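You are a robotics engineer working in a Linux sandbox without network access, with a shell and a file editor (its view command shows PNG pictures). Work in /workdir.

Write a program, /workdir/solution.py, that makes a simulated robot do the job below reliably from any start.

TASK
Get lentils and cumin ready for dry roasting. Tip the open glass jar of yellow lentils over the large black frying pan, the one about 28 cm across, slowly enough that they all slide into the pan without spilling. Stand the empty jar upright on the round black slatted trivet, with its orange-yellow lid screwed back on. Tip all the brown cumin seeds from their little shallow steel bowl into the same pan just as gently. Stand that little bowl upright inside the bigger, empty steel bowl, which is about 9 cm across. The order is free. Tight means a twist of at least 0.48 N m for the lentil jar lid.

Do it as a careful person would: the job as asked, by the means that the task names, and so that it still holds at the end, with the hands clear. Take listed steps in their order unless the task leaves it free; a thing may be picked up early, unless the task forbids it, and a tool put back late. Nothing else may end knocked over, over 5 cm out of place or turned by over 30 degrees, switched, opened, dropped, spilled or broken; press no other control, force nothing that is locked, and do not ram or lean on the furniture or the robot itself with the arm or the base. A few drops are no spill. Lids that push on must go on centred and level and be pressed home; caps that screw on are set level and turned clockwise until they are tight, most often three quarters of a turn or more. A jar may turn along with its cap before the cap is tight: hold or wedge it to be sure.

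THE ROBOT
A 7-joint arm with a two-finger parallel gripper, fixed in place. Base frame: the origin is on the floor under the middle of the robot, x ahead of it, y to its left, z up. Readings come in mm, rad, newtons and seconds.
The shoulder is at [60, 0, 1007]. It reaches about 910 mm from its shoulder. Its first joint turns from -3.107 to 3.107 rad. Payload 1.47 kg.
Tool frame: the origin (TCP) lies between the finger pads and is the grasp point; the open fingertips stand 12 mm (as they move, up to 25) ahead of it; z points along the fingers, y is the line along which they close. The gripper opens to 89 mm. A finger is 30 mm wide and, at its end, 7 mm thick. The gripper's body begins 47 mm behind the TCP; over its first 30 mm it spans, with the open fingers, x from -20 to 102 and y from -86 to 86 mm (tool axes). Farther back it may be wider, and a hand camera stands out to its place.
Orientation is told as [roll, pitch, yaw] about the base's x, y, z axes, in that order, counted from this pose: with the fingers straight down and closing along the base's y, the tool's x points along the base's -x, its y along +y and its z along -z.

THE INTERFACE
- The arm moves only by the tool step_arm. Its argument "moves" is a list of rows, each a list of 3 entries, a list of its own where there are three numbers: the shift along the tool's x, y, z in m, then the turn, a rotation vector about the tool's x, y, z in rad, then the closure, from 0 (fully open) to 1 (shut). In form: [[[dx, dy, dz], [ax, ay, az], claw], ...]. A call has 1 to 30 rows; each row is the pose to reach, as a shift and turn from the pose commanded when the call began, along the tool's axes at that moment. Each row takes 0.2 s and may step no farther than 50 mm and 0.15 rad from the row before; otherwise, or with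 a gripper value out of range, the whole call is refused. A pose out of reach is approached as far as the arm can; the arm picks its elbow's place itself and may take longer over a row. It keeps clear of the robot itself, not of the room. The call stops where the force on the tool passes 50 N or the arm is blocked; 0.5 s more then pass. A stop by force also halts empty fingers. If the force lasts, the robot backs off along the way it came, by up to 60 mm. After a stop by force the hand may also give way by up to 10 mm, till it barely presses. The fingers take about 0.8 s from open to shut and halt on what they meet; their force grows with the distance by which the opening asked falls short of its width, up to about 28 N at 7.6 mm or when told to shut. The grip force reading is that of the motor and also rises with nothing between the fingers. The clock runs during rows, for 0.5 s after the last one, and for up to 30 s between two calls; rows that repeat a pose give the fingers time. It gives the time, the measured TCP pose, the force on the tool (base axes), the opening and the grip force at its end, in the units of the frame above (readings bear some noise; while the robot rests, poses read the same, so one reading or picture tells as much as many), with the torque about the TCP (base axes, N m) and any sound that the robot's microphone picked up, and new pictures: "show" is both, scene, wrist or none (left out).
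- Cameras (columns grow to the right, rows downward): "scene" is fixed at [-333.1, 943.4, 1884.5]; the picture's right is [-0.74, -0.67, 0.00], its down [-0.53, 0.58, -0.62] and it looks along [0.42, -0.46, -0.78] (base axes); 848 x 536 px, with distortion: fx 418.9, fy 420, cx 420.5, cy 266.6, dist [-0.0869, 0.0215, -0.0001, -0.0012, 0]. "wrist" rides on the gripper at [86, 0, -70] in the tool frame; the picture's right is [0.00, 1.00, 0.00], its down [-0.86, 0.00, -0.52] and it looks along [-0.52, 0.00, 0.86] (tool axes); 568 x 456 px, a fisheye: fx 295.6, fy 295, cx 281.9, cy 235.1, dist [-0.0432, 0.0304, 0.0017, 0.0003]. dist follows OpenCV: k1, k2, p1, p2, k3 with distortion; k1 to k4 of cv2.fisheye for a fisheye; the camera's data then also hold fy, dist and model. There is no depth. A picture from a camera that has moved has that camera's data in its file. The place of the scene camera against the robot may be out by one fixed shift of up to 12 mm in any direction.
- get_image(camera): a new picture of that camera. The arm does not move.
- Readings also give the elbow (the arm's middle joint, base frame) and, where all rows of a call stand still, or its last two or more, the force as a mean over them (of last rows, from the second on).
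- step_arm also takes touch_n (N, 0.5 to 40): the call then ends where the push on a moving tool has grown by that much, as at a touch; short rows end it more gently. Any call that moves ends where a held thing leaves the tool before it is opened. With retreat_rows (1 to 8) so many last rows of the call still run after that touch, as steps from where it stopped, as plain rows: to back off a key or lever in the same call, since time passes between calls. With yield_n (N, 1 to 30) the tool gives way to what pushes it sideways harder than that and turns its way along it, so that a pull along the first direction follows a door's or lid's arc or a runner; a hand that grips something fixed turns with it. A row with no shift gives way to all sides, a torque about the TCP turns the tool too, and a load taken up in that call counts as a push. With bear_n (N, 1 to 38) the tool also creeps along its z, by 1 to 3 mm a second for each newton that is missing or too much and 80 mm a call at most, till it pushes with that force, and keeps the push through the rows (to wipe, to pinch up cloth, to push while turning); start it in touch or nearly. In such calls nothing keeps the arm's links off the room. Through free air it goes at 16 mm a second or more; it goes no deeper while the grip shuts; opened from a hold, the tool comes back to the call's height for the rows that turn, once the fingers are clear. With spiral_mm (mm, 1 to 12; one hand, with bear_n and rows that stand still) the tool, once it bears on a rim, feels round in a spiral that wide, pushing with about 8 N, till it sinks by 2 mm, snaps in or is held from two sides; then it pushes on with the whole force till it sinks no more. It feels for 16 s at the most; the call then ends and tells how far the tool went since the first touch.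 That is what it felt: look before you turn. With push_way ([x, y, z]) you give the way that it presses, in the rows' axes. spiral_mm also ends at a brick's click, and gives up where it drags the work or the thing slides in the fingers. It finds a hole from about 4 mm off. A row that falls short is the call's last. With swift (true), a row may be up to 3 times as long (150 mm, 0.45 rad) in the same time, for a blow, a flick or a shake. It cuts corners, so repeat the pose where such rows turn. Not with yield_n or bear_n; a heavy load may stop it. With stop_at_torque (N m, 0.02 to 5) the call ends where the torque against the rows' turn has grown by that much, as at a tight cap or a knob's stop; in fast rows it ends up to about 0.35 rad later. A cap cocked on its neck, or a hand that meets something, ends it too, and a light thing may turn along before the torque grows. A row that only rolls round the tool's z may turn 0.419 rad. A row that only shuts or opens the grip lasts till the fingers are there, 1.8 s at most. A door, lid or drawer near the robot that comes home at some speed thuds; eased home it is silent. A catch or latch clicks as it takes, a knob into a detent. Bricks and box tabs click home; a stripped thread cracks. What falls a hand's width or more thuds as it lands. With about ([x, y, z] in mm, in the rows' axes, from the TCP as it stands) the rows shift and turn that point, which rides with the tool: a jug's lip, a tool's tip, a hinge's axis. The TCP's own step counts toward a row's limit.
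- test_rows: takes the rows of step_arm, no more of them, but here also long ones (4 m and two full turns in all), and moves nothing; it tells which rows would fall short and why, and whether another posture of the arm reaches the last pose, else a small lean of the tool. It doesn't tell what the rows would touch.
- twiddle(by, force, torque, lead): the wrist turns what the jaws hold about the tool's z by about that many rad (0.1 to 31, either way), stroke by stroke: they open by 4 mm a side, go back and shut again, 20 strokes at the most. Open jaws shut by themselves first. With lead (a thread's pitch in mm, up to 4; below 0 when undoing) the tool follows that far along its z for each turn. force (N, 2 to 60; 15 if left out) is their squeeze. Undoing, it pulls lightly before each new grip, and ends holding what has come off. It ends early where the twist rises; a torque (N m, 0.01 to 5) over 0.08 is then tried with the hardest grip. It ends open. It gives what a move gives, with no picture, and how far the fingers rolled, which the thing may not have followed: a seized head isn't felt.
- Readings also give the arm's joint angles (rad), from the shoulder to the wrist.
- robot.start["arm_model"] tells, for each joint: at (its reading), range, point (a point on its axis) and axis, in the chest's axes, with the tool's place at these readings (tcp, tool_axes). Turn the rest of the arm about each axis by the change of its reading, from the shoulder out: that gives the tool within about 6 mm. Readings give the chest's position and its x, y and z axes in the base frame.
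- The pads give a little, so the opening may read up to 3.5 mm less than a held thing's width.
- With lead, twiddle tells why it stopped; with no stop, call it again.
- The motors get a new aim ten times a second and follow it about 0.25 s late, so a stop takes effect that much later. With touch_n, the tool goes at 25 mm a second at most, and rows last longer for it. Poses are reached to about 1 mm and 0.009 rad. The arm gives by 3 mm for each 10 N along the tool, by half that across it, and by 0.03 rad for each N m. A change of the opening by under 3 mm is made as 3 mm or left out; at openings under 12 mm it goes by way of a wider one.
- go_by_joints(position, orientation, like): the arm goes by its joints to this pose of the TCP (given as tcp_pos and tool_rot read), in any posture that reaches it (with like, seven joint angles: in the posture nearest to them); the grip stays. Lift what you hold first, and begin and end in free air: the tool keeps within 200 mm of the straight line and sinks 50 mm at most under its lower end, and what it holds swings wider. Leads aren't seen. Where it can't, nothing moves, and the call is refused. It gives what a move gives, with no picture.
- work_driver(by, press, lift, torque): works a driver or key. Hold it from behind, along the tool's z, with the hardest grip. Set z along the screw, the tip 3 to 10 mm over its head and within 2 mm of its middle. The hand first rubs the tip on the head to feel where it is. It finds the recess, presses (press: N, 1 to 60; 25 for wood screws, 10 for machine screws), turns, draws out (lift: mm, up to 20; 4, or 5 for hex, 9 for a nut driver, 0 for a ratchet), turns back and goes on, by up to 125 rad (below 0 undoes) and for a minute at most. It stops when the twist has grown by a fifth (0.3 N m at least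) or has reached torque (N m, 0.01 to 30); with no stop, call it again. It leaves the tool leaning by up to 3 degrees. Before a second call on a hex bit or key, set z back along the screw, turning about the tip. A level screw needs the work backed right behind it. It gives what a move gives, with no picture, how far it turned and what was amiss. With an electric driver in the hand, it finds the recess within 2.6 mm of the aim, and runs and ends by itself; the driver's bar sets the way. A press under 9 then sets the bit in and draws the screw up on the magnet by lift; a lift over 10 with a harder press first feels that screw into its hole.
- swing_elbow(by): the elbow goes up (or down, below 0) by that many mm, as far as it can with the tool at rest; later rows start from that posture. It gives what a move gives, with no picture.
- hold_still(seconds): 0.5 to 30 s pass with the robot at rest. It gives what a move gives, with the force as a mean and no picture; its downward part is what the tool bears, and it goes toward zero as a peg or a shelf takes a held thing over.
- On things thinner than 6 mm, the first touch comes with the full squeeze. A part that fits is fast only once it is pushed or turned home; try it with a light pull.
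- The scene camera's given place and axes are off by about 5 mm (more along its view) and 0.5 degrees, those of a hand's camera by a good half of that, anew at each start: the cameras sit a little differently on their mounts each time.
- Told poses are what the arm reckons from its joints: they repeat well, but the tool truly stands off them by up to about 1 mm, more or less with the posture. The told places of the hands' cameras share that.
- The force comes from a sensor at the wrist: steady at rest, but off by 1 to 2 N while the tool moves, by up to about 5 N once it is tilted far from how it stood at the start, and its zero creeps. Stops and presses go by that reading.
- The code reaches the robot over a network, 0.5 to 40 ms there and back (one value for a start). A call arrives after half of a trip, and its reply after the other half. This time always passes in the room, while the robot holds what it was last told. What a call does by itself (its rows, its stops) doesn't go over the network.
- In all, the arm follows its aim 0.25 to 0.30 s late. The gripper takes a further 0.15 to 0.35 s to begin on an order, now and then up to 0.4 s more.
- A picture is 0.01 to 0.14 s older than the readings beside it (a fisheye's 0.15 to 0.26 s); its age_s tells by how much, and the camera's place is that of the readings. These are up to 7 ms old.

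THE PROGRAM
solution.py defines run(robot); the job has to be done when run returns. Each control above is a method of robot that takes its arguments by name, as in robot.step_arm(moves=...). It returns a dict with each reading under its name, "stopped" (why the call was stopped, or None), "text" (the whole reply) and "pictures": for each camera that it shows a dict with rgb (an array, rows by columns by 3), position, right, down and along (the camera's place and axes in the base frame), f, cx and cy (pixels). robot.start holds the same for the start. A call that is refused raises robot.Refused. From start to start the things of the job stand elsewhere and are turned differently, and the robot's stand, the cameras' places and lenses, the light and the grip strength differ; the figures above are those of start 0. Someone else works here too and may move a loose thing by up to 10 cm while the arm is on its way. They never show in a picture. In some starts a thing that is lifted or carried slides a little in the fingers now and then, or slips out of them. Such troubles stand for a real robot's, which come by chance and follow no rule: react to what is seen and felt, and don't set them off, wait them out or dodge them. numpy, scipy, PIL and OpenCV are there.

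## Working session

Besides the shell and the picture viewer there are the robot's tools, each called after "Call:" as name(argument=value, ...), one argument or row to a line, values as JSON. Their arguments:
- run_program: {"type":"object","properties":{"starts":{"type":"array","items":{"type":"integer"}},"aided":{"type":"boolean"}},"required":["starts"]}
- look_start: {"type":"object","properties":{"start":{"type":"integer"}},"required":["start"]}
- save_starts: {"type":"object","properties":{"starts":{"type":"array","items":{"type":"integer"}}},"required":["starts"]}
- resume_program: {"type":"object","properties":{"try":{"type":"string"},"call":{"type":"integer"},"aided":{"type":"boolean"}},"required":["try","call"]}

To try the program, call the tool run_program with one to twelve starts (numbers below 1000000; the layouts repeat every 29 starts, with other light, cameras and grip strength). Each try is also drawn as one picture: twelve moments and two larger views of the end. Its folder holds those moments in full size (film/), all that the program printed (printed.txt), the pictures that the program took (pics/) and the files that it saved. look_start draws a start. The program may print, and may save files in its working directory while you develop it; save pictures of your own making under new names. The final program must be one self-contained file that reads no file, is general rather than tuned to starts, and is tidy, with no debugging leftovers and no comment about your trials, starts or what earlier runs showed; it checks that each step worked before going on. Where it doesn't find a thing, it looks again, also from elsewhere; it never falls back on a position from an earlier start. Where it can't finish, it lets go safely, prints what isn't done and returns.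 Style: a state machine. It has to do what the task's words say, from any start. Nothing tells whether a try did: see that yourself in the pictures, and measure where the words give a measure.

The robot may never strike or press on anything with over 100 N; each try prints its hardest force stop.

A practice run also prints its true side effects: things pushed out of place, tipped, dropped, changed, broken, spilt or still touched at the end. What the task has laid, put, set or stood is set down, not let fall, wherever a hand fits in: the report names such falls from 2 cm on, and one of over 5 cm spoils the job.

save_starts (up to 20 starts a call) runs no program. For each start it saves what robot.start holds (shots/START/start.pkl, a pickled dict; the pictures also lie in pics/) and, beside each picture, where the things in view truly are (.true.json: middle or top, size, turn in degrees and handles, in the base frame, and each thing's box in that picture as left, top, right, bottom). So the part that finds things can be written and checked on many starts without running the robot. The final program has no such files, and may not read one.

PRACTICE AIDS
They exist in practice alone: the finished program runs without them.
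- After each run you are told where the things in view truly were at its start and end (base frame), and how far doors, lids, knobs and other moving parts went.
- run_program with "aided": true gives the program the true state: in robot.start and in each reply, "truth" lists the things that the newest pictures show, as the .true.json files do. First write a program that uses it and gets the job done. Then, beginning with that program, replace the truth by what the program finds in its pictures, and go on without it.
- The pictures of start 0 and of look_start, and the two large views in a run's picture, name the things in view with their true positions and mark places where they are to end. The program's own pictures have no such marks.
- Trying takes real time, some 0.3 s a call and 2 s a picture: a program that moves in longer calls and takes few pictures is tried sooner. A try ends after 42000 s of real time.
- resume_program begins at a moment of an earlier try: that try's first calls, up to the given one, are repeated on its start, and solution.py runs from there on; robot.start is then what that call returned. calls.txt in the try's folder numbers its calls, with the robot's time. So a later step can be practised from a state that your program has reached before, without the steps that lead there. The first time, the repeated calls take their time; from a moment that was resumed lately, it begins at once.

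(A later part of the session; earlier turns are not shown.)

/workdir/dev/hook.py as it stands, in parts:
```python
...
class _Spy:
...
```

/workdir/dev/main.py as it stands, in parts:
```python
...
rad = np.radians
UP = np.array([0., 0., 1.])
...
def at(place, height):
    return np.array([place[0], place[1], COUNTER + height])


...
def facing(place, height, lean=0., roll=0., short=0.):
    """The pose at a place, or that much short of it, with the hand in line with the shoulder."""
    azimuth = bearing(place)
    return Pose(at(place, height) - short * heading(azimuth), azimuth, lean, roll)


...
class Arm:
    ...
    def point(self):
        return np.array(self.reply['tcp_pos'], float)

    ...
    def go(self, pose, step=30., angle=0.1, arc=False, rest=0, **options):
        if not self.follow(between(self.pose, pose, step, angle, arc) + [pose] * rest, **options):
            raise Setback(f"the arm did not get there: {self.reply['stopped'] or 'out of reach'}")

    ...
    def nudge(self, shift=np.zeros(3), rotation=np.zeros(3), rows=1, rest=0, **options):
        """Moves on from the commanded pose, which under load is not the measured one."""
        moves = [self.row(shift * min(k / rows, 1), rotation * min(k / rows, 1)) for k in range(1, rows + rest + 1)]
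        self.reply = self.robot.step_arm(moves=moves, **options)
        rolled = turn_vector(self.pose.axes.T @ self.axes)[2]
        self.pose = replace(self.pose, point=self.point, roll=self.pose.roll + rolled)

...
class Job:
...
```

```bash
cd /workdir; sed -n 441,900p dev/main.py
```

```text
        return pose.shifted(self.aside * pose.axes[:, 1])

    def above(self, pose):
        return pose.shifted(self.hover * UP - self.back * heading(pose.azimuth))


JAR_SIDE = Grip(76, OPEN, (72, 81), rad(72), short=3, hover=85, back=27)
JAR_TOP = Grip(97, OPEN, (72, 81), rad(20), short=3, hover=75, back=10)
LID_TOP = Grip(20.5, 82, (63, 72), hover=70)
BOWL_SIDE = Grip(31, 74, (55, 64), rad(50), short=9)
BOWL_TOP = Grip(27, 74, (55, 64))
BOWL_WALL = Grip(37.7, 24, (3, 11), aside=28)
WALL_OFFSET = 21.               # TCP from the steel bowl's axis: room for the outer finger
LID_SEATED = 135.5              # heights of the TCP: holding the lid on the neck,
LID_PRESSED = 151.5             # and with the fingertips on the screwed-down lid


@dataclass(frozen=True)
class Tipping:
    """How a vessel is rolled over the pan, and where the TCP stands from the pan's middle."""
    safe: float                 # up to this roll nothing runs out
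    last: float
    short: float
    aside: float


JAR_TIPPING = Tipping(rad(-55), rad(-163), -15, 30)
BOWL_TIPPING = Tipping(rad(-30), rad(-150), 5, 5)


@dataclass
class Load:
    kind: Kind
    grip: Grip
    taken_at: Pose
    shape: np.ndarray           # its outline in the tool's axes


# ---------------------------------------------------------------- the job

class Job:
    def __init__(self, robot):
        self.robot, self.arm = robot, Arm(robot)
        self.mount = np.zeros(3)    # the wrist camera's error, in the tool's axes
        self.places = {}            # name: (kind, place) as last seen
        self.view = None
        self.load = None
        self.grid = self.clutter = None
        self.to_do = {'lentils': 'the lentils are not in the pan',
                      'lid': 'the lid is not screwed tight on the jar',
                      'jar': 'the jar does not stand on the trivet',
                      'cumin': 'the cumin is not in the pan',
                      'bowl': 'the little bowl does not stand in the steel bowl'}

    # ------------------------------------------------------------ looking

    def place(self, kind):
        return self.places[kind.name][1]

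    def note(self, kind, place):
        self.places[kind.name] = (kind, np.array(place[:2]))

    def others(self, kind):
        return [known for name, known in self.places.items() if name != kind.name]

    def look(self):
        arm = self.arm
        picture = self.robot.get_image(camera='wrist')['pictures']['wrist']
        self.view = View(picture, arm.point, arm.axes, arm.gap, self.mount)
        if self.load:
            self.view.hide(arm.point + self.load.shape @ arm.axes.T)
        return self.view

    def look_down_on(self, kind, place):
        height = kind.base + (350 if kind is PAN else 270)
        self.travel(camera_over(place, height, short=30 if self.load else 0))
        return self.look()

    def inspect(self, kind, guess):
        """Looks straight down on a place, and follows the thing if it stands off it."""
        for _ in range(3):
            if not 250 < reach(guess) < 830:
                break
            place = self.look_down_on(kind, guess).locate(kind, guess, 135)
            if place is None or any(apart(place, other) < 0.8 * its.radius and its.base == kind.base
                                    for its, other in self.others(kind)):
                break
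            if apart(place, guess) < 15:
                self.note(kind, place)
                return place
            guess = place
        return None

    def sweep(self, again=False):
        views = []
        azimuths = rad([95, 65, 35, 5, -25] if again else [95, 55, 15, -25])
        for azimuth in sorted(azimuths, reverse=self.arm.pose.azimuth > azimuths.mean()):
            self.travel(camera_over(polar(azimuth, 440 if again else 510), 340 if again else 420, rad(31)))
            views.append(self.look())
        return views

    def search(self, kind, views):
        """Inspects the likeliest places that the views show."""
        found = [s for view in views for s in view.sightings(kind, view.origin, 380) if reach(s[1]) < 830]
        tried = []
        for _, guess in sorted(found, key=lambda sighting: -sighting[0]):
            if (len(tried) < 3 and all(apart(guess, place) > 70 for place in tried)
                    and all(apart(guess, place) > its.radius + 15 for its, place in self.others(kind))):
                tried.append(guess)
                if (place := self.inspect(kind, guess)) is not None:
                    return place
        return None

    def find(self, kind):
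        """Where a thing is now. With an empty hand the whole counter is searched if need be."""
        place = self.inspect(kind, self.place(kind)) if kind.name in self.places else None
        for again in (False, True):
            if place is None and not self.load:
                place = self.search(kind, self.sweep(again))
        if place is None:
            raise Setback(f'the {kind.name} is not to be seen')
        return place

    def calibrate(self):
        """Measures the camera's error on the lid: between opposite views it cancels."""
        self.mount = np.zeros(3)
        seen = self.find(LID)
        radius = self.view.fit(LID, seen)[1]
        tool, distance = self.arm.axes, self.view.origin[2] - COUNTER - LID.height
        places = []
        for roll in rad([-90, 90]):
            self.travel(facing(seen, TRAVEL, roll=roll))
            places.append(self.look().locate(LID, seen, 20))
        if any(place is None for place in places):
            raise Setback('the lid was moved')
        self.mount = tool.T @ np.append(np.mean(places, 0) - seen, distance * (LID.rim / radius - 1))

    def map_clutter(self, views):
        """Marks where the counter shows edges that belong to no thing of the job."""
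        ticks = np.arange(-700., 700., 5.)
        self.grid = at(SHOULDER, 0) + np.dstack([*np.meshgrid(ticks, ticks), np.zeros((len(ticks),) * 2)])
        edges, looks = 0, 0.1
        for view in views:
            for kind, place in self.places.values():
                view.hide(outline(kind, place, 10))
            values, seen = view.sample(self.grid)
            edges, looks = edges + values[..., 2] * seen, looks + seen
        self.clutter = edges / looks

    # ------------------------------------------------------------ finding room

    def clearance(self, kind, grip, pose):
        points = pose.point + hand_outline(grip.opening) @ pose.axes.T
        return min(np.maximum(apart(points, place) - its.radius, points[:, 2] - COUNTER - its.base - its.height).min()
                   for its, place in self.others(kind))

    def best_roll(self, kind, grip, place):
        return max(rad([0, 30, -30, 60, -60, 90, -90]),
                   key=lambda roll: min(self.clearance(kind, grip, grip.pose(place, roll=roll)), 20))

    def within_grip(self, kind, grip, place, margin):
        return reach(place) > SIDE_REACH and self.clearance(kind, grip, grip.pose(place)) > margin

    def free_spot(self, kind, grip):
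        """The nearest bare spot, in the row of pan and trivet, where the hand can work on a thing."""
        grid, pan = self.grid[..., :2], self.place(PAN)
        row = self.place(TRIVET) - pan
        behind = np.array([-row[1], row[0]]) / np.linalg.norm(row)
        depth = (grid - pan) @ behind * np.sign((pan - SHOULDER) @ behind)
        along = (grid - pan) @ row / (row @ row)
        good = ((reach(grid) > SIDE_REACH + 20) & (reach(grid) < 580)
                & (depth > -60) & (depth < 110) & (along > 0) & (along < 1))
        for its, place in self.others(kind):
            good &= apart(grid, place) > kind.radius + its.radius + (45 if its is LID and kind is JAR else 25)
        cost = apart(grid, self.place(kind)) + 4000 * ndimage.uniform_filter(self.clutter, int(kind.radius / 2) + 2)
        for spot in grid[good][np.argsort(cost[good])]:
            if self.within_grip(kind, grip, spot, 12):
                return spot
        raise Setback(f'there is no free spot for the {kind.name}')

    # ------------------------------------------------------------ handling

    def travel(self, pose, height=TRAVEL):
        arm = self.arm
        if not self.load and max(pose.lean, arm.pose.lean) > rad(40):
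            arm.rise(TRAVEL + 50)
            arm.unfold(pose.raised_to(max(pose.height, TRAVEL + 50)))
        arm.travel(pose, height, 25. if self.load else 40.)
        self.check_load()

    def holds(self):
        return self.load is not None and self.arm.gap > self.load.grip.width[0] - 2

    def check_load(self):
        if self.load and not self.holds():
            raise Setback(f'the {self.load.kind.name} slipped out of the fingers')

    def take(self, kind, grip, roll=0.):
        arm, place = self.arm, self.place(kind)
        pose = grip.pose(place, kind.base, roll)
        self.travel(grip.above(pose))
        seen = self.look().locate(kind, place, 30, sure=0.3)
        if seen is None or apart(seen, place) > 5:
            raise Setback(f'the {kind.name} was moved')
        arm.set_gap(grip.opening)
        arm.go(pose, 5., rest=1, touch_n=5)
        arm.set_gap(0)
        arm.nudge(rest=2)
        if not grip.width[0] < arm.gap < grip.width[1]:
            raise Setback(f'the fingers missed the {kind.name}')
        self.load = Load(kind, grip, pose, (outline(kind, place) - arm.point) @ arm.axes)

    def lift(self, by):
        self.arm.go(self.arm.pose.shifted(by * UP), 8., rest=1)
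        self.check_load()

    def let_go(self, gap=None):
        grip, self.load = self.load.grip, None
        self.arm.set_gap(gap or grip.opening)
        self.arm.go(grip.above(self.arm.pose), 8.)
        self.arm.set_gap(OPEN)

    def set_down(self, pose, gap=None):
        """From above the pose, lowers the load till it stands, and lets go."""
        arm = self.arm
        arm.go(pose.raised_to(min(arm.pose.height, pose.height + 20)), 15.)
        touched = arm.touch_down(pose.height - 10)
        self.check_load()
        if not touched:
            raise Setback(f'the {self.load.kind.name} found nothing to stand on')
        self.let_go(gap)

    def stand_at(self, spot, height):
        kind, grip = self.load.kind, self.load.grip
        pose = grip.pose(spot, roll=self.load.taken_at.roll)
        self.travel(pose.raised_to(height), height)
        self.note(kind, spot)
        self.set_down(pose)

    def shift(self, kind, top_grip, side_grip):
        """Moves a thing, low over the counter, to where it can be worked on."""
        place, spot = self.place(kind), self.free_spot(kind, side_grip)
        self.take(kind, top_grip, 0. if top_grip.lean else self.best_roll(kind, top_grip, place))
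        way = np.linspace(place, spot, 20)
        lift = 12 + max([0] + [its.height for its, other in self.others(kind)
                               if apart(way, other).min() < its.radius + kind.radius + 25])
        self.lift(lift)
        self.stand_at(spot, top_grip.height + lift)

    def pour(self, tipping):
        """Tips the load over the pan, once the pan is seen to be under it."""
        arm, lean = self.arm, self.load.grip.lean

        def over_pan(height, lean, roll, short):
            pose = facing(self.place(PAN), height, lean, roll, short)
            return pose.shifted(tipping.aside * heading(pose.azimuth - np.pi / 2))

        self.travel(over_pan(165, lean, 0, 70), self.load.grip.height + 80)
        for _ in range(3):
            arm.go(over_pan(165, min(lean, rad(60)), tipping.safe, 70), 15., 0.06, rest=2)
            expected, seen = self.place(PAN), self.look().locate(PAN, self.place(PAN), 130)
            if seen is None:
                break
            if apart(seen, expected) < 15:
                self.check_load()
                arm.go(over_pan(150, rad(80), tipping.safe, tipping.short), 10., 0.06)
                arm.go(over_pan(140, rad(82), tipping.safe - rad(35), tipping.short), 5., rad(2))
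                arm.go(over_pan(140, rad(84), tipping.last, tipping.short), 5., rad(1.5), rest=8)
                arm.go(over_pan(165, lean, 0, tipping.short), 5., 0.12)
                return self.check_load()
            self.note(PAN, seen)
        raise Setback('the pan is not under the hand')

    def empty(self, kind, side_grip, tipping):
        self.take(kind, side_grip)
        self.lift(30)
        self.pour(tipping)
        self.stand_at(self.free_spot(kind, side_grip), side_grip.height + 80)

    def seat_lid(self, jar):
        """Lowers the held lid onto the neck, and feels for it if it lands on the rim."""
        arm = self.arm
        pose = facing(jar, LID_SEATED + 25, roll=rad(-150))
        self.travel(pose)
        arm.go(pose, rest=2)
        if not arm.touch_down(LID_SEATED - 8, 4.):
            raise Setback('the lid did not meet the jar')
        if arm.height > LID_SEATED + 4:
            arm.nudge(rest=2, bear_n=10, spiral_mm=5)
        self.check_load()

    def screw_lid(self):
        """Turns the held lid clockwise till the jar turns with it; a light pull tests the thread."""
        arm = self.arm
        for _ in range(5):
            arm.nudge(rotation=-rad(60) * UP, rows=12, bear_n=15)
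        arm.nudge(8 * UP, rows=3)

    def press_and_twist(self, jar):
        """Twists the lid with the fingertips, pressing so that the counter holds the jar back."""
        arm, twists = self.arm, []
        self.travel(facing(jar, TRAVEL, roll=rad(-60)))
        arm.set_gap(19)
        arm.go(arm.pose.raised_to(LID_PRESSED + 15), rest=3)
        free_force, free_torque = arm.force, arm.torque
        if not arm.touch_down(LID_PRESSED - 6, 4.) or arm.height > LID_PRESSED + 4:
            raise Setback('the lid does not sit on the jar')
        for _ in range(45):
            force, torque = arm.force - free_force, arm.torque - free_torque
            turning = force[2] > PRESS - 4
            twists.append(torque[2])
            if arm.gap > 27 or arm.reply['stopped'] and turning or sum(t > TIGHT for t in twists) > 6:
                break
            arm.claw = 1 - min(arm.gap + 0.4, 23) / OPEN        # the press spreads the fingers a little
            arm.nudge(np.append(0.3 * force[:2], np.clip(0.6 * (force[2] - PRESS), -7, 5)),
                      np.append(0.02 * torque[:2], -rad(3.5) * turning), rest=1)
        arm.nudge(60 * UP, rows=6)
        arm.set_gap(OPEN)
        return np.mean(sorted(twists)[-2:])

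    def recover(self):
        """Leaves the hand empty and clear; a load goes back to where it was taken."""
        arm = self.arm
        if self.holds():
            pose = self.load.taken_at
            height = arm.pose.height if apart(arm.point, pose.point) < 20 else max(TRAVEL, arm.pose.height)
            arm.rise(height)
            arm.go(replace(arm.pose, lean=pose.lean, roll=pose.roll))
            arm.travel(pose.raised_to(height), height, 25.)
            self.set_down(pose)
        self.load = None
        arm.set_gap(OPEN if arm.height > TRAVEL - 10 else arm.gap + 12)
        arm.rise(TRAVEL, 10.)
        arm.set_gap(OPEN)

    # ------------------------------------------------------------ states: each returns the next one

    def survey(self):
        azimuth = float(np.clip(bearing(self.arm.point), rad(-25), rad(95)))
        if not any(self.arm.unfold(facing(polar(azimuth + by, 420), 310)) for by in (0, -0.4, 0.4, -0.8)):
            raise Setback('the arm cannot turn to the counter')
        views = self.sweep()
        for kind in (LID, JAR, TRIVET, CUMIN, PAN, STEEL_BOWL):
            if self.search(kind, views[:4]) is None:
                self.find(kind)
            if kind is LID:
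                self.calibrate()
            views.append(self.view)
        self.map_clutter(views)
        return self.empty_jar

    def empty_jar(self):
        jar = self.find(JAR)
        if self.view.covered(JAR, jar, 33, 0.35) < 20:
            self.to_do.pop('lentils', None)
            return self.cap_jar
        if self.within_grip(JAR, JAR_SIDE, jar, 6):
            self.empty(JAR, JAR_SIDE, JAR_TIPPING)
        else:
            self.shift(JAR, JAR_TOP, JAR_SIDE)
        return self.empty_jar

    def cap_jar(self):
        if reach(self.find(JAR)) > 600:
            self.shift(JAR, JAR_TOP, JAR_SIDE)
        lid = self.find(LID)
        self.take(LID, LID_TOP, self.best_roll(LID, LID_TOP, lid))
        self.lift(30)
        self.seat_lid(self.find(JAR))
        self.screw_lid()
        del self.places[LID.name]
        self.let_go()
        return self.tighten_lid

    def tighten_lid(self):
        twist = self.press_and_twist(self.find(CAPPED_JAR))
        if twist < TIGHT + 0.04:
            raise Setback(f'the lid took only {twist:.2f} N m')
        print(f'The lid took {twist:.2f} N m.')
        self.to_do.pop('lid', None)
        return self.stand_jar

    def stand_jar(self):
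        self.find(TRIVET)
        self.find(CAPPED_JAR)
        self.take(CAPPED_JAR, JAR_TOP)
        self.lift(30)
        trivet = self.find(TRIVET)
        pose = JAR_TOP.pose(trivet, TRIVET.height)
        self.travel(pose.raised_to(TRAVEL))
        self.set_down(pose)
        jar = self.inspect(JAR_ON_TRIVET, trivet)
        if jar is None or apart(jar, trivet) > 40:
            raise Setback('the jar is not on the trivet')
        self.to_do.pop('jar', None)
        return self.empty_bowl

    def empty_bowl(self):
        bowl = self.find(self.places[CUMIN.name][0])
        kind = self.places[CUMIN.name][0]
        if self.view.covered(kind, bowl, 22, 0.25) < 15:
            self.to_do.pop('cumin', None)
            return self.nest_bowl
        if self.within_grip(kind, BOWL_SIDE, bowl, 5):
            self.empty(kind, BOWL_SIDE, BOWL_TIPPING)
            self.note(LITTLE_BOWL, self.place(kind))
        else:
            self.shift(kind, BOWL_TOP, BOWL_SIDE)
        return self.empty_bowl

    def nest_bowl(self):
        self.find(STEEL_BOWL)
        self.find(LITTLE_BOWL)
        self.take(LITTLE_BOWL, BOWL_WALL)
        self.lift(30)
        steel = self.find(STEEL_BOWL)
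        pose = replace(BOWL_WALL, aside=WALL_OFFSET).pose(steel, 12)
        self.travel(pose.raised_to(pose.height + 50))
        self.set_down(pose, gap=12)
        bowl = self.inspect(NESTED_BOWL, steel)
        if bowl is None or apart(bowl, steel) > 20:
            raise Setback('the little bowl is not in the steel bowl')
        self.to_do.pop('bowl', None)
        return None

    # ------------------------------------------------------------ the state machine

    def run(self):
        instead = {self.empty_jar: self.empty_bowl, self.cap_jar: self.empty_bowl,
                   self.tighten_lid: self.stand_jar, self.stand_jar: self.empty_bowl}
        state, tries = self.survey, {}
        while state:
            tries[state] = tries.get(state, 0) + 1
            if tries[state] > MAX_TRIES:
                state = instead.get(state)
                continue
            try:
                state = state()
            except (Setback, self.robot.Refused) as setback:
                print(f'{state.__name__}: {setback}')
                self.recover()
        self.arm.rise(300)
        print('Not done: ' + '; '.join(self.to_do.values()) + '.' if self.to_do else 'The job is done.')


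def run(robot):
    Job(robot).run()
```

```bash
cd /workdir; cat dev/x1.py; echo ------; cat dev/x2.py; echo -----; cat dev/hook.py; cat dev/mk.sh; cat dev/tr.sh; cat dev/lk.py
```

```text
def _rel(spy):
    T=spy.T
    return (int(T['jar']['yaw']),int((T['lid']['yaw']-T['jar']['yaw'])%360),T['jar']['centre']) if 'jar' in T and 'lid' in T else None
def _say(spy,a,f0,t0,tag):
    print(tag,a.point.round(1),(a.force-f0).round(1),(a.torque-t0).round(2),'g',a.gap,a.reply['grip_force'],_rel(spy),(a.reply['stopped'] or '')[:60])
def run(robot):
    spy=_Spy(robot); job=Job(spy); spy.job=job; a=job.arm
    a.pose=Pose(a.point,bearing(a.point),rad(20))
    jar=np.array(spy.T['lid']['centre'][:2],float)
    job.travel(facing(jar,TRAVEL,roll=rad(-120)))
    a.go(a.pose.raised_to(90),10.,rest=3); a.nudge(rest=3)
    f0,t0=a.force,a.torque
    a.touch_down(65,4.); _say(spy,a,f0,t0,'touch')
    press=47.3
    def settle(n):
        for k in range(n):
            f,t=a.force-f0,a.torque-t0
            if abs(f[2]-press)<0.8 and np.abs(t[:2]).max()<0.15 and np.abs(f[:2]).max()<2: break
            a.nudge(np.append(0.25*f[:2],np.clip(0.6*(f[2]-press),-9,5)),np.append(0.02*t[:2],0),rest=1)
        _say(spy,a,f0,t0,'  settled %d'%k)
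    for thr,per,rows in ((2,0.5,30),(2,0.5,10),(0.56,0.5,20),(0.59,1,12),(0.62,1,12),(0.62,0.3,20),(0.65,2,8)):
        settle(12)
        T=(a.torque-t0)[2]
        a.nudge(rotation=-rad(per*rows)*UP,rows=rows,stop_at_torque=max(0.02,thr-T)); _say(spy,a,f0,t0,'twist %.2f %.1f'%(thr,per))
    settle(12)
    for k in range(12):
        a.nudge(rotation=rad(1)*UP,rows=2); _say(spy,a,f0,t0,'back')
    a.nudge(45*UP,rows=6); a.rise(TRAVEL); _say(spy,a,f0,t0,'up')
------

def _rel(spy):
    T=spy.T
    return (int(T['jar']['yaw']),int((T['lid']['yaw']-T['jar']['yaw'])%360),T['jar']['centre']) if 'jar' in T and 'lid' in T else None
def _say(spy,a,f0,t0,tag):
    print(tag,a.point.round(1),(a.force-f0).round(1),(a.torque-t0).round(2),'g',a.gap,a.reply['grip_force'],_rel(spy),(a.reply['stopped'] or '')[:60])
def run(robot):
    spy=_Spy(robot); job=Job(spy); spy.job=job; a=job.arm; a.claw=1.
    a.pose=facing(a.point,a.height,roll=rad(-150))
    jar=np.array(spy.T['jar']['centre'][:2],float); print(spy.T['jar'],spy.T['lid'],a.point)
    off=a.point[:2]-np.array(spy.T['lid']['centre'][:2])
    for d,ang in ((0,0),(1.2,0),(1.2,180),(2,0),(2,90),(2,180),(2,270),(3.5,45),(3.5,225),(6,135),(6,315),(10,0)):
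        p=at(jar+off,147)+d*heading(rad(ang))
        a.go(replace(a.pose,point=p),5.,rest=3)
        f0,t0=a.force,a.torque
        a.nudge(-UP*16,rows=16,touch_n=3); a.nudge(-UP*1.5,rest=2)
        f,t=a.force-f0,a.torque-t0
        lever=np.array([-t[1],t[0]])/f[2]*1000
        print(d,ang,'h %.1f'%a.height,f.round(1),t.round(2),'contact r %.0f dir %.0f (want %d)'%(np.hypot(*lever),np.degrees(np.arctan2(lever[1],lever[0]))%360,(ang+180)%360),spy.T['jar']['centre'],spy.T['jar']['tilt'])
        a.nudge(UP*(150-a.height),rows=3); 
-----

# ---- development hook
import json as _json, pickle as _pickle, sys as _sys, time as _time
_STD={'time_s','tcp_pos','tool_rot','contact_force','mean force','torque','finger_gap','grip_force','joint angles','elbow','chest position','chest axes','truth',"joints allow a turn about the tool's z of"}
_N={'lentil jar':'jar','lentil jar lid':'lid','cumin bowl':'cumin','steel serving bowl':'steel','trivet':'trivet','frying pan':'pan'}
class _Spy:
    def __init__(s,robot):
        s.r=robot; s.start=robot.start; s.Refused=robot.Refused; s.T={}; s.f=open('trace.txt','w'); s.n=0; s.looks=[]; s.job=None; s.upd(robot.start)
    def upd(s,r):
        ch=[]
        for x in r.get('truth',[]) or []:
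            n=_N.get(x['name'])
            if not n: continue
            o=s.T.get(n)
            if o is None or np.abs(np.array(o['centre'])-x['centre']).max()>1 or abs(o['tilt']-x['tilt'])>1 or abs((o['yaw']-x['yaw']+180)%360-180)>1:
                ch.append('%s %s y%d t%d'%(n,[int(v) for v in x['centre']],x['yaw'],x['tilt'])); s.T[n]=x
        return '; '.join(ch)
    def __getattr__(s,name):
        def call(**kw):
            r=getattr(s.r,name)(**kw); s.n+=1
            fr=_sys._getframe(1); st=[]
            while fr and fr.f_code.co_name!='run': st.append(fr.f_code.co_name); fr=fr.f_back
            st=[x for x in st if x[0]!='<' and x!='follow'][::-1]
            ex=[l[:160] for l in r['text'].split('\n') if l.split(':')[0] not in _STD and l.strip() and not l.startswith('stopped in row') and name!='get_image']
            ch=s.upd(r)
            if name=='get_image':
                p=dict(r['pictures']['wrist']); p['png']=cv2.imencode('.png',p.pop('rgb'))[1]; j=s.job
                s.looks.append(dict(n=s.n,tag='/'.join(st),pic=p,tcp=j.arm.point,axes=j.arm.axes,gap=j.arm.gap,mount=j.mount.copy(),truth=dict(s.T),load=None if not j.load else j.load.shape,places={k:v[1] for k,v in j.places.items()}))
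                s.f.write('%d look %s %s\n'%(s.n,'/'.join(st),ch))
            else:
                s.f.write('%d %.0fs %s %s F%s T%s g%.1f q%s %s %s | %s\n'%(s.n,r['time_s'],'/'.join(st),[round(v,1) for v in r['tcp_pos']],[round(v,1) for v in r.get('mean force',r['contact_force'])],r['torque'][2],r['finger_gap'],[round(v,1) for v in r['joint angles']],'STOP:'+r['stopped'][:70] if r['stopped'] else '',ex or '',ch))
            s.f.flush()
            return r
        return call
def run(robot):
    spy=_Spy(robot); job=Job(spy); spy.job=job
    try: job.run()
    finally: _pickle.dump(spy.looks,open('looks.pkl','wb'))
#!/bin/sh
cd /workdir; cat dev/main.py dev/hook.py > solution.py; python -c "import solution" && echo ok
#!/bin/sh
# tr.sh run from to
sed -n "${2:-1},${3:-9999}p" /workdir/runs/$1/trace.txt | sed -E 's/travel\/travel/tr/; s/inspect\/look_down_on/i/; s/STOP:stopped in row [0-9]+: the force on the tool changed by as much as was ask\S*/TOUCH/; s/\/nudge//; s/, /,/g' | cut -c1-${W:-220}
import sys,pickle,importlib.util,numpy as np,cv2
sys.path.insert(0,'/workdir/dev')
import main as M
def looks(run):
    return pickle.load(open(f'/workdir/runs/{run}/looks.pkl','rb'))
def view(l):
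    p=dict(l['pic']); p['rgb']=cv2.imdecode(p['png'],1)
    v=M.View(p,l['tcp'],l['axes'],l['gap'],l['mount'])
    if l['load'] is not None: v.hide(l['tcp']+l['load']@l['axes'].T)
    return v
def get(run,n): return [l for l in looks(run) if l['n']==n][0]
def draw(v,circles=(),mask=True):
    im=v.picture['rgb'].copy()
    if mask:
        cs,_=cv2.findContours(v.clear.copy(),cv2.RETR_LIST,cv2.CHAIN_APPROX_NONE); cv2.drawContours(im,cs,-1,(0,255,255),1)
    for k,pl,col in circles:
        for x,y in v.pixels(M.rings(pl,k.base+k.rim_height,k.rim))[0][::2]: cv2.circle(im,(int(round(x)),int(round(y))),1,col,-1)
    return im
def sheet(ims,out,cols=3,scale=1):
    ims=[cv2.resize(i,None,fx=scale,fy=scale,interpolation=cv2.INTER_AREA if scale<1 else cv2.INTER_CUBIC) for i in ims]
    while len(ims)%cols: ims.append(np.zeros_like(ims[0]))
    cv2.imwrite('/workdir/view/'+out,np.vstack([np.hstack(ims[i:i+cols]) for i in range(0,len(ims),cols)])[...,::-1])
```

```bash
cd /workdir; ls runs | tail -20; for r in runs/03[01]*; do echo $r; cat $r/printed.txt | cut -c1-400; done; grep -n "seat_lid\|take" runs/027_start5/trace.txt | sed -n 1,30p | cut -c1-260
```

```text
021_start123
021_start124
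021_start125
021_start126
021_start127
022_start0
023_start0
024_start0
025_start0
026_start0
027_start1
027_start2
027_start3
027_start4
027_start5
027_start6
028_start0
029_start0
030_start0
031_start5
runs/030_start0
touch [502.9 304.8 995. ] [-0.3 -0.2  1.9] [ 0.03  0.03 -0.01] g 88.4 0.1 (3, 146, [502.0, 305.0, 976.0]) 
  settled 8 [503.  305.3 994. ] [-0.1  0.8 47.5] [-0.14  0.11 -0.04] g 88.4 0.1 (3, 146, [502.0, 305.0, 976.0]) 
twist 2.00 0.5 [503.  305.  993.8] [-1.4 -2.  47.8] [-0.1   0.14  0.61] g 88.4 0.0 (-2, 137, [502.0, 304.0, 976.0]) 
  settled 2 [502.9 304.8 993.8] [-0.6  0.1 47.3] [-0.01  0.02  0.42] g 88.4 0.1 (-2, 137, [502.0, 304.0, 976.0]) 
twist 2.00 0.5 [502.7 305.2 993.8] [-0.9 -0.1 47.7] [ 0.08 -0.07  0.65] g 88.4 0.0 (-6, 137, [502.0, 305.0, 976.0]) 
  settled 0 [502.7 305.2 993.8] [-0.9 -0.1 47.7] [ 0.08 -0.07  0.65] g 88.4 0.0 (-6, 137, [502.0, 305.0, 976.0]) 
twist 0.56 0.5 [502.4 305.9 994. ] [-1.7  0.2 47.8] [ 0.15 -0.06  0.62] g 88.4 0.0 (-16, 138, [502.0, 306.0, 976.0]) 
  settled 2 [502.4 306.  994. ] [-0.7 -0.1 47.7] [ 0.05 -0.04  0.42] g 88.4 0.0 (-16, 138, [502.0, 306.0, 976.0]) 
twist 0.59 1.0 [503.  306.1 995. ] [-1.4 -1.5  3.8] [ 0.04 -0.04  0.01] g 88.4 0.1 (-16, 138, [502.0, 306.0, 976.0]) stopped in row 3: the torque grew by the amount asked; the c
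  settled 9 [503.  306.3 994.2] [ 0.1  1.2 47.4] [-0.1   0.08 -0.04] g 88.4 0.2 (-16, 138, [502.0, 306.0, 976.0]) 
twist 0.62 1.0 [503.1 306.1 994.9] [-1.4 -1.4  3.5] [0.02 0.   0.  ] g 88.4 0.0 (-25, 137, [502.0, 306.0, 977.0]) stopped in row 11: the torque grew by the amount asked; the 
  settled 9 [502.8 306.3 994. ] [-1.8 -1.7 48.1] [-0.02  0.08  0.01] g 88.4 0.1 (-25, 137, [502.0, 306.0, 977.0]) 
twist 0.62 0.3 [503.4 306.7 995. ] [-2.  -1.7  4.4] [-0.04  0.03 -0.01] g 88.4 0.0 (-25, 137, [502.0, 306.0, 977.0]) stopped in row 8: the torque grew by the amount asked; the c
  settled 9 [502.9 306.5 993.9] [-1.8 -1.8 46.6] [ 0.05 -0.05  0.  ] g 88.4 0.1 (-25, 137, [502.0, 306.0, 977.0]) 
twist 0.65 2.0 [503.3 307.  994.8] [-1.9 -1.6  4.8] [ 0.03 -0.03  0.  ] g 88.4 0.1 (-32, 137, [502.0, 307.0, 977.0]) stopped in row 6: the torque grew by the amount asked; the c
  settled 8 [503.2 307.  993.9] [ 0.4 -0.2 47.2] [-0.03  0.09 -0.01] g 88.4 0.1 (-32, 137, [502.0, 307.0, 977.0]) 
back [503.2 307.  994. ] [ 2.1  1.1 45.7] [-0.11  0.21 -0.21] g 88.4 0.0 (-32, 137, [502.0, 307.0, 977.0]) 
back [503.2 307.  994. ] [ 1.2  1.7 47. ] [-0.19  0.2  -0.5 ] g 88.4 0.1 (-32, 137, [502.0, 307.0, 977.0]) 
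back [503.1 307.1 994. ] [ 0.9  0.9 47.2] [-0.1   0.17 -0.59] g 88.4 0.1 (-32, 137, [502.0, 307.0, 977.0]) 
back [503.1 307.  994. ] [ 0.5  1.9 46.9] [-0.12  0.15 -0.6 ] g 88.4 0.1 (-30, 137, [502.0, 307.0, 976.0]) 
back [503. 307. 994.] [-0.3  1.8 46.9] [-0.16  0.14 -0.59] g 88.4 0.0 (-30, 137, [502.0, 307.0, 976.0]) 
back [503.  306.9 994. ] [-2.8 -0.  47.7] [-0.05  0.02 -0.63] g 88.4 0.0 (-28, 137, [502.0, 307.0, 976.0]) 
back [502.9 307.  994. ] [ 0.4  1.3 47.5] [-0.14  0.16 -0.59] g 88.4 0.1 (-28, 137, [502.0, 307.0, 976.0]) 
back [503.  306.9 994. ] [-2.2  0.2 47.6] [-0.06  0.07 -0.59] g 88.4 0.1 (-28, 139, [502.0, 307.0, 976.0]) 
back [502.9 306.8 994. ] [-0.6  0.8 47.3] [-0.04  0.06 -0.61] g 88.4 0.0 (-26, 137, [502.0, 307.0, 976.0]) 
back [502.9 306.8 994. ] [-0.8  0.6 47.3] [ 0.01  0.03 -0.62] g 88.4 0.1 (-26, 137, [502.0, 307.0, 976.0]) 
back [503.  306.9 994. ] [-1.9 -0.3 47.8] [-0.07  0.12 -0.61] g 88.4 0.1 (-24, 137, [502.0, 307.0, 976.0]) 
back [503.1 306.9 994. ] [-1.9 -0.3 47.8] [-0.06  0.11 -0.6 ] g 88.4 0.0 (-24, 137, [502.0, 307.0, 976.0]) 
up [ 497.9  304.2 1089.4] [-0.5  0.3 -0.4] [-0.04 -0.06 -0.02] g 88.4 0.0 (-22, 138, [501.0, 307.0, 977.0]) 
runs/031_start5
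{'name': 'lentil jar', 'centre': [514.0, 352.0, 976.0], 'size': [78.0, 78.0, 123.0], 'yaw': 64.0, 'tilt': 0, 'foot_top_z': [915.0, 1038.0]} {'name': 'lentil jar lid', 'centre': [516.0, 352.0, 1062.0], 'size': [69.0, 68.0, 15.0], 'yaw': 87.0, 'tilt': 0, 'foot_top_z': [1054.0, 1069.0]} [ 515.1  352.4 1074.7]
0 0 h 143.9 [0.3 0.3 2.3] [-0.12 -0.01  0.01] contact r 53 dir 275 (want 180) [514.0, 352.0, 976.0] 0
1.2 0 h 143.8 [0.5 0.  2. ] [0.03 0.08 0.01] contact r 44 dir 159 (want 180) [514.0, 352.0, 976.0] 0
1.2 180 h 143.9 [-0.1  0.3  2.9] [-0.09 -0.04  0.  ] contact r 34 dir 294 (want 0) [514.0, 352.0, 976.0] 0
2 0 h 143.9 [ 0.5 -0.   2.2] [ 0.04  0.1  -0.02] contact r 49 dir 158 (want 180) [514.0, 352.0, 976.0] 0
2 90 h 143.8 [0.1 0.2 1.9] [-0.04  0.   -0.02] contact r 21 dir 270 (want 270) [514.0, 352.0, 976.0] 0
2 180 h 143.9 [0.1 0.4 2. ] [-0.11 -0.07  0.02] contact r 64 dir 302 (want 0) [514.0, 352.0, 976.0] 0
2 270 h 135.5 [-0.7 -0.7  2.2] [ 0.09 -0.07  0.  ] contact r 52 dir 52 (want 90) [514.0, 350.0, 977.0] 0
3.5 45 h 144.0 [0.3 0.1 2.3] [-0.08  0.04  0.02] contact r 39 dir 243 (want 225) [514.0, 350.0, 977.0] 0
3.5 225 h 143.6 [0.2 0.1 2.1] [-0.05 -0.04  0.01] contact r 31 dir 309 (want 45) [514.0, 350.0, 977.0] 0
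6 135 h 143.9 [0.1 0.1 2.1] [ 0.02 -0.05  0.01] contact r 26 dir 22 (want 315) [514.0, 350.0, 977.0] 0
6 315 h 143.9 [0.3 0.1 2.1] [-0.03  0.07  0.  ] contact r 36 dir 203 (want 135) [514.0, 350.0, 977.0] 0
10 0 h 143.8 [0.3 0.1 2. ] [ 0.08  0.06 -0.02] contact r 49 dir 127 (want 180) [514.0, 350.0, 977.0] 0
31:31 59s empty_jar/empty/take/travel/rise [428.6, 352.2, 1139.9] F[-0.4, 0.3, 0.0] T-0.03 g88.8 q[1.2, -0.2, -0.4, 1.8, -0.1, 1.1, 0.1]   | 
32:32 62s empty_jar/empty/take/travel/unfold [449.2, 370.9, 1140.2] F[-0.5, -0.1, 0.2] T-0.06 g88.8 q[1.0, -0.3, -0.2, 2.5, 0.3, -0.4, -0.3]   | 
33:33 63s empty_jar/empty/take/travel/travel/go [448.4, 371.2, 1089.7] F[-0.5, 0.1, -0.1] T-0.06 g88.8 q[1.1, -0.2, -0.3, 2.6, 0.1, -0.6, -0.2]   | 
34:34 64s empty_jar/empty/take/travel/travel/go [448.5, 370.7, 1076.0] F[-0.7, 0.2, 0.2] T-0.07 g88.8 q[1.1, -0.2, -0.3, 2.6, 0.1, -0.6, -0.1]   | 
35:35 look empty_jar/empty/take/look 
36:36 65s empty_jar/empty/take/set_gap/nudge [448.5, 370.7, 1076.2] F[-0.5, 0.2, 0.2] T-0.07 g88.8 q[1.1, -0.2, -0.3, 2.6, 0.1, -0.6, -0.1]   | 
37:37 69s empty_jar/empty/take/go [468.4, 389.3, 991.0] F[-0.8, 0.1, 0.0] T-0.1 g88.8 q[1.1, 0.2, -0.3, 2.6, -0.1, -0.9, 0.1]   | 
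38:38 71s empty_jar/empty/take/set_gap/nudge [468.5, 389.3, 991.0] F[-0.6, 0.0, 0.3] T-0.12 g76.5 q[1.1, 0.2, -0.3, 2.6, -0.1, -0.9, 0.1]   | 
39:39 72s empty_jar/empty/take/nudge [468.5, 389.2, 991.0] F[-0.5, 0.0, 0.6] T-0.09 g76.5 q[1.1, 0.2, -0.3, 2.6, -0.1, -0.9, 0.1]   | 
68:68 142s cap_jar/take/travel/travel/go [332.5, 404.8, 1089.9] F[0.0, 0.1, 0.4] T0.01 g88.8 q[0.9, 0.0, 0.1, 1.6, -0.0, 1.5, -0.0]   | 
69:69 144s cap_jar/take/travel/travel/go [331.6, 403.4, 1004.8] F[0.1, 0.1, 0.1] T0.02 g88.8 q[0.8, 0.0, 0.1, 1.9, -0.0, 1.2, 0.0]   | 
70:70 look cap_jar/take/look 
71:71 146s cap_jar/take/set_gap/nudge [331.6, 403.4, 1004.8] F[0.1, -0.1, 0.3] T0.01 g82.0 q[0.8, 0.0, 0.1, 1.9, -0.0, 1.2, 0.0]   | 
72:72 149s cap_jar/take/go [332.1, 403.5, 935.8] F[0.1, -0.2, 0.2] T0.01 g82.0 q[0.8, 0.1, 0.1, 2.0, -0.0, 1.0, 0.0]   | 
73:73 151s cap_jar/take/set_gap/nudge [332.2, 403.5, 935.9] F[-0.0, -0.2, 0.4] T0.02 g67.5 q[0.8, 0.1, 0.1, 2.0, -0.0, 1.0, 0.0]   | 
74:74 152s cap_jar/take/nudge [332.2, 403.5, 935.9] F[0.0, -0.2, 0.4] T0.02 g67.5 q[0.8, 0.1, 0.1, 2.0, -0.0, 1.0, 0.0]   | 
79:79 165s cap_jar/seat_lid/travel/travel/go [514.7, 352.4, 1090.1] F[-0.2, -0.2, 0.4] T0.01 g67.5 q[0.7, 0.4, -0.0, 1.2, 0.0, 1.6, -2.6]   | lid [516, 352, 1077] y86 t0
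80:80 166s cap_jar/seat_lid/travel/travel/go [515.0, 352.3, 1075.9] F[0.2, 0.0, -0.1] T0.01 g67.5 q[0.7, 0.4, -0.0, 1.3, -0.0, 1.5, -2.6]   | lid [516, 352, 1063] y86 t0
81:81 167s cap_jar/seat_lid/go [515.1, 352.3, 1075.3] F[-0.1, 0.1, 0.1] T0.01 g67.5 q[0.7, 0.4, 0.0, 1.3, 0.0, 1.5, -2.6]   | 
82:82 168s cap_jar/seat_lid/touch_down/nudge [515.1, 352.3, 1075.2] F[-0.0, 0.1, 0.1] T0.01 g67.5 q[0.7, 0.4, 0.0, 1.3, 0.0, 1.5, -2.6]   | 
83:83 171s cap_jar/seat_lid/touch_down/nudge [515.8, 352.3, 1059.0] F[-0.2, 0.0, 0.5] T0.01 g67.5 q[0.7, 0.4, 0.0, 1.3, 0.0, 1.5, -2.6] STOP:stopped in row 11: the force on the tool changed by as much as was ask  | lid [517, 353, 1046] y87 t0
84:84 172s cap_jar/seat_lid/touch_down/nudge [515.8, 352.3, 1058.9] F[0.1, 0.2, 2.0] T0.02 g67.5 q[0.7, 0.4, 0.0, 1.3, 0.0, 1.5, -2.6]   | 
85:85 190s cap_jar/seat_lid/nudge [512.2, 354.8, 1059.9] F[0.1, -0.7, 8.2] T0.08 g67.5 q[0.6, 0.4, 0.0, 1.3, -0.0, 1.5, -2.6]  ['the tool went since the first touch: [-3.5, 2.4, 1.0]'] | jar [513, 353, 978] y67 t3; lid [513, 355, 1047] y86 t0
166:166 338s stand_jar/take/travel/travel/go [502.2, 338.7, 1089.9] F[-0.6, -0.1, 0.0] T-0.02 g88.8 q[1.1, -0.0, -0.5, 1.8, -0.0, 1.0, 0.0]   | 
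167:167 339s stand_jar/take/travel/travel/go [501.9, 338.6, 1086.6] F[-0.6, 0.1, 0.1] T-0.02 g88.8 q[1.1, -0.0, -0.5, 1.8, 0.0, 1.0, -0.0]   | 
168:168 look stand_jar/take/look 
169:169 340s stand_jar/take/set_gap/nudge [501.9, 338.6, 1086.7] F[-0.6, 0.1, 0.1] T-0.02 g88.8 q[1.1, -0.0, -0.5, 1.8, 0.0, 1.0, -0.0]   | 
170:170 344s stand_jar/take/go [509.4, 344.3, 1011.9] F[-0.8, 0.4, 0.5] T-0.01 g88.8 q[1.1, 0.1, -0.4, 2.0, 0.0, 0.8, -0.0]   | 
171:171 346s stand_jar/take/set_gap/nudge [509.6, 344.0, 1013.3] F[-1.3, 0.6, 1.7] T-0.01 g77.5 q[1.1, 0.1, -0.4, 2.0, 0.0, 0.8, -0.0]   | jar [513, 347, 977] y153 t0; lid [515, 341, 1039] y147 t0
172:172 347s stand_jar/take/nudge [509.5, 344.0, 1013.3] F[-1.0, 0.4, 2.5] T0.0 g77.5 q[1.1, 0.1, -0.4, 2.0, 0.0, 0.8, -0.0]   | 
```

```bash
cd /workdir; for s in 0 1 2 3 4 5 6; do echo "== $s"; cat runs/027_start$s/printed.txt | cut -c1-200 | head -30; done
```

```text
== 0
== 1
tighten_lid: the jar is not to be seen
tighten_lid: the jar is not to be seen
tighten_lid: the jar is not to be seen
tighten_lid: the jar is not to be seen
tighten_lid: the jar is not to be seen
tighten_lid: the jar is not to be seen
stand_jar: the jar is not to be seen
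stand_jar: the jar is not to be seen
stand_jar: the jar is not to be seen
stand_jar: the jar is not to be seen
stand_jar: the jar is not to be seen
stand_jar: the jar is not to be seen
empty_bowl: the arm did not get there: out of reach
empty_bowl: the arm did not get there: out of reach
empty_bowl: the arm did not get there: out of reach
empty_bowl: the arm did not get there: out of reach
Not done: the lid is not screwed tight on the jar; the jar does not stand on the trivet; the cumin is not in the pan; the little bowl does not stand in the steel bowl.
== 2
The lid took 0.56 N m.
The job is done.
== 3
The lid took 0.56 N m.
empty_bowl: the little bowl slipped out of the fingers
nest_bowl: the little bowl is not in the steel bowl
nest_bowl: the steel bowl is not to be seen
nest_bowl: the steel bowl is not to be seen
nest_bowl: the steel bowl is not to be seen
nest_bowl: the steel bowl is not to be seen
nest_bowl: the steel bowl is not to be seen
Not done: the little bowl does not stand in the steel bowl.
== 4
tighten_lid: the lid took only 0.12 N m
tighten_lid: the lid took only 0.14 N m
tighten_lid: the lid took only 0.12 N m
tighten_lid: the lid took only 0.00 N m
tighten_lid: the lid took only 0.00 N m
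tighten_lid: the lid took only 0.00 N m
nest_bowl: the fingers missed the little bowl
nest_bowl: the arm did not get there: out of reach
nest_bowl: the arm did not get there: out of reach
nest_bowl: the arm did not get there: out of reach
nest_bowl: the arm did not get there: out of reach
nest_bowl: the arm did not get there: out of reach
Not done: the lid is not screwed tight on the jar; the little bowl does not stand in the steel bowl.
== 5
tighten_lid: the lid does not sit on the jar
tighten_lid: the lid does not sit on the jar
tighten_lid: the lid does not sit on the jar
tighten_lid: the lid does not sit on the jar
tighten_lid: the lid does not sit on the jar
tighten_lid: the lid does not sit on the jar
Not done: the lid is not screwed tight on the jar.
== 6
tighten_lid: the lid took only 0.52 N m
tighten_lid: the lid took only 0.21 N m
tighten_lid: the lid took only 0.50 N m
tighten_lid: the lid took only 0.26 N m
tighten_lid: the lid took only 0.46 N m
tighten_lid: the lid took only 0.33 N m
Not done: the lid is not screwed tight on the jar.cat: runs/027_start0/printed.txt: No such file or directory
```

```bash
cd /workdir; cat > dev/x3.py <<'EOF'

def run(robot):
    spy=_Spy(robot); job=Job(spy); spy.job=job; a=job.arm; a.claw=1.
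    a.pose=facing(a.point,a.height,roll=rad(-150))
    c0=np.array([513.,352.3])
    def jar(): return spy.T['jar']['centre'][:2], spy.T['jar']['tilt'], spy.T['lid']['centre']
    for dx,dy in ((3,0),(2.2,0),(0,3),(0,2.2),(-3,0),(-2.2,0),(1.5,0),(0,1.5),(-1.5,0),(0,0),(0,-1.5)):
        p=at(c0+[dx,dy],147)
        a.go(replace(a.pose,point=p),5.,rest=1)
        e1=a.point-p
        a.nudge(np.append((p-a.point)[:2],0),rest=2)
        e2=a.point-p
        f0,t0=a.force,a.torque
        out=[]
        for k in range(12):
            a.nudge(-UP*(3 if k==0 else 1.),rows=2,rest=2)
            f,t=a.force-f0,a.torque-t0
            out.append('%.1f:%.1f'%(a.height,f[2]))
            if f[2]>4: break
        lever=np.array([-t[1],t[0]])/f[2]*1000
        print((dx,dy),'e',e1[:2].round(1),e2[:2].round(1),'end',(a.point[:2]-c0).round(1),' '.join(out),f[:2].round(1),'lever r %.0f dir %.0f'%(np.hypot(*lever),np.degrees(np.arctan2(lever[1],lever[0]))%360),jar())
        a.nudge(UP*(148-a.height),rows=3)
EOF
cat dev/main.py dev/hook.py dev/x3.py > solution.py
```

```text
(no output)
```

Call:
resume_program(
  try="runs/027_start5",
  call=82,
  aided=true,
)

```text
start 5: the program ran to its end; ended at 286 s after 92 calls; force stops 0; side effects: lentil jar/cap is still touched; picture: runs/032_start5/film.png
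truly, at the start (base frame, mm): lentil jar middle [470.0, 391.0, 976.0], turned 64.0 degrees; frying pan middle [9.0, 769.0, 958.0], turned 135.0 degrees; trivet middle [677.0, 132.0, 924.0], turned -107.0 degrees; cumin bowl middle [395.0, 474.0, 926.0], turned 96.0 degrees; steel serving bowl middle [291.0, 567.0, 935.0], turned 127.0 degrees
truly, at the end (base frame, mm): lentil jar middle [513.0, 351.0, 976.0], turned 64.0 degrees; frying pan middle [9.0, 769.0, 958.0], turned 135.0 degrees; trivet middle [677.0, 132.0, 924.0], turned -107.0 degrees; cumin bowl middle [395.0, 474.0, 926.0], turned 96.0 degrees; steel serving bowl middle [291.0, 567.0, 935.0], turned 127.0 degrees; lentil jar lid middle [513.0, 350.0, 1047.0], turned 86.0 degrees; garam masala cup middle [649.0, 436.0, 937.0], turned -45.0 degrees; ground coriander cup middle [647.0, 500.0, 937.0], turned -45.0 degrees; salt cup middle [706.0, 406.0, 937.0], turned -45.0 degrees; spare spice cup middle [704.0, 470.0, 937.0], turned -45.0 degrees; round spice box middle [704.0, 470.0, 943.0], turned -45.0 degrees; measuring teaspoon middle [524.0, 565.0, 917.0], turned -107.0 degrees; quarter teaspoon middle [482.0, 594.0, 916.0], turned -113.0 degrees; peppercorns cup middle [701.0, 534.0, 937.0], turned -45.0 degrees; turmeric cup middle [760.0, 440.0, 937.0], turned -45.0 degrees; chilli powder cup middle [758.0, 504.0, 937.0], turned -45.0 degrees
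(3, 0) e [0.3 0.3] [0.3 0.3] end [3.7 0. ] 144.1:0.2 143.7:1.3 143.7:2.7 143.7:4.1 [0.2 0.2] lever r 12 dir 191 ([514.0, 352.0], 0, [517.0, 352.0, 1046.0])
(2.2, 0) e [-0.4  0.2] [-0.3  0.1] end [ 2.7 -0.1] 143.8:0.3 143.8:0.5 143.8:3.4 143.8:3.9 143.8:5.2 [ 0.2 -0.3] lever r 25 dir 171 ([514.0, 352.0], 0, [516.0, 352.0, 1046.0])
(0, 3) e [0.1 0.5] [0.2 0.3] end [0.  2.7] 144.1:0.1 144.0:1.9 144.0:3.9 144.0:5.2 [-0.3  0.1] lever r 31 dir 274 ([514.0, 352.0], 0, [514.0, 355.0, 1046.0])
(0, 2.2) e [0.  0.3] [0.1 0.3] end [-0.4  2.2] 144.4:-0.1 144.4:-0.2 143.6:1.7 143.6:3.8 143.5:5.2 [ 0.3 -0.2] lever r 21 dir 270 ([514.0, 352.0], 0, [514.0, 355.0, 1046.0])
(-3, 0) e [ 0.3 -0.8] [-0.2  0.4] end [-2.9  0.6] 145.7:0.0 144.7:0.1 143.9:0.3 143.8:2.0 143.8:3.7 143.7:5.0 [-0.5 -0.2] lever r 31 dir 310 ([514.0, 352.0], 0, [511.0, 353.0, 1045.0])
(-2.2, 0) e [-0.4  0.4] [ 0.  -0.4] end [-1.7 -0.3] 145.0:-0.1 143.9:0.1 144.0:2.3 143.9:3.5 143.9:4.6 [-0.2  0. ] lever r 34 dir 297 ([514.0, 352.0], 0, [512.0, 352.0, 1047.0])
(1.5, 0) e [-0.4  0.6] [0.4 0. ] end [ 1.9 -0.2] 144.9:0.1 144.1:-0.0 144.0:2.0 143.9:4.0 143.9:5.3 [0.2 0. ] lever r 42 dir 188 ([514.0, 352.0], 0, [516.0, 352.0, 1045.0])
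(0, 1.5) e [-0.3 -0.5] [0.5 0. ] end [0.6 1.7] 144.4:0.2 144.1:1.7 144.1:2.9 144.0:4.2 [-0.2  0. ] lever r 28 dir 301 ([514.0, 352.0], 0, [514.0, 354.0, 1046.0])
(-1.5, 0) e [-0.1  0.4] [0.  0.4] end [-2.3  0.2] 144.8:0.1 143.8:0.2 143.8:2.1 143.7:3.8 143.6:5.0 [-0.7 -0.2] lever r 30 dir 312 ([514.0, 352.0], 0, [512.0, 352.0, 1045.0])
(0, 0) e [0.3 0.4] [-0.3  0. ] end [ 0.2 -1. ] 144.5:-0.0 143.7:-0.0 142.4:0.1 141.5:0.1 140.6:0.1 139.6:0.2 138.8:0.2 137.9:0.3 136.5:0.0 135.6:-0.2 135.6:1.6 135.6:2.6 [0.6 0. ] lever r 27 dir 262 ([514.0, 352.0], 0, [514.0, 352.0, 1038.0])
(0, -1.5) e [0.4 0. ] [-0.5 -0.6] end [-0.5 -2. ] 143.6:0.2 143.5:1.6 143.5:2.6 143.4:4.1 [ 0.2 -0.1] lever r 33 dir 132 ([514.0, 352.0], 0, [513.0, 350.0, 1045.0])
```

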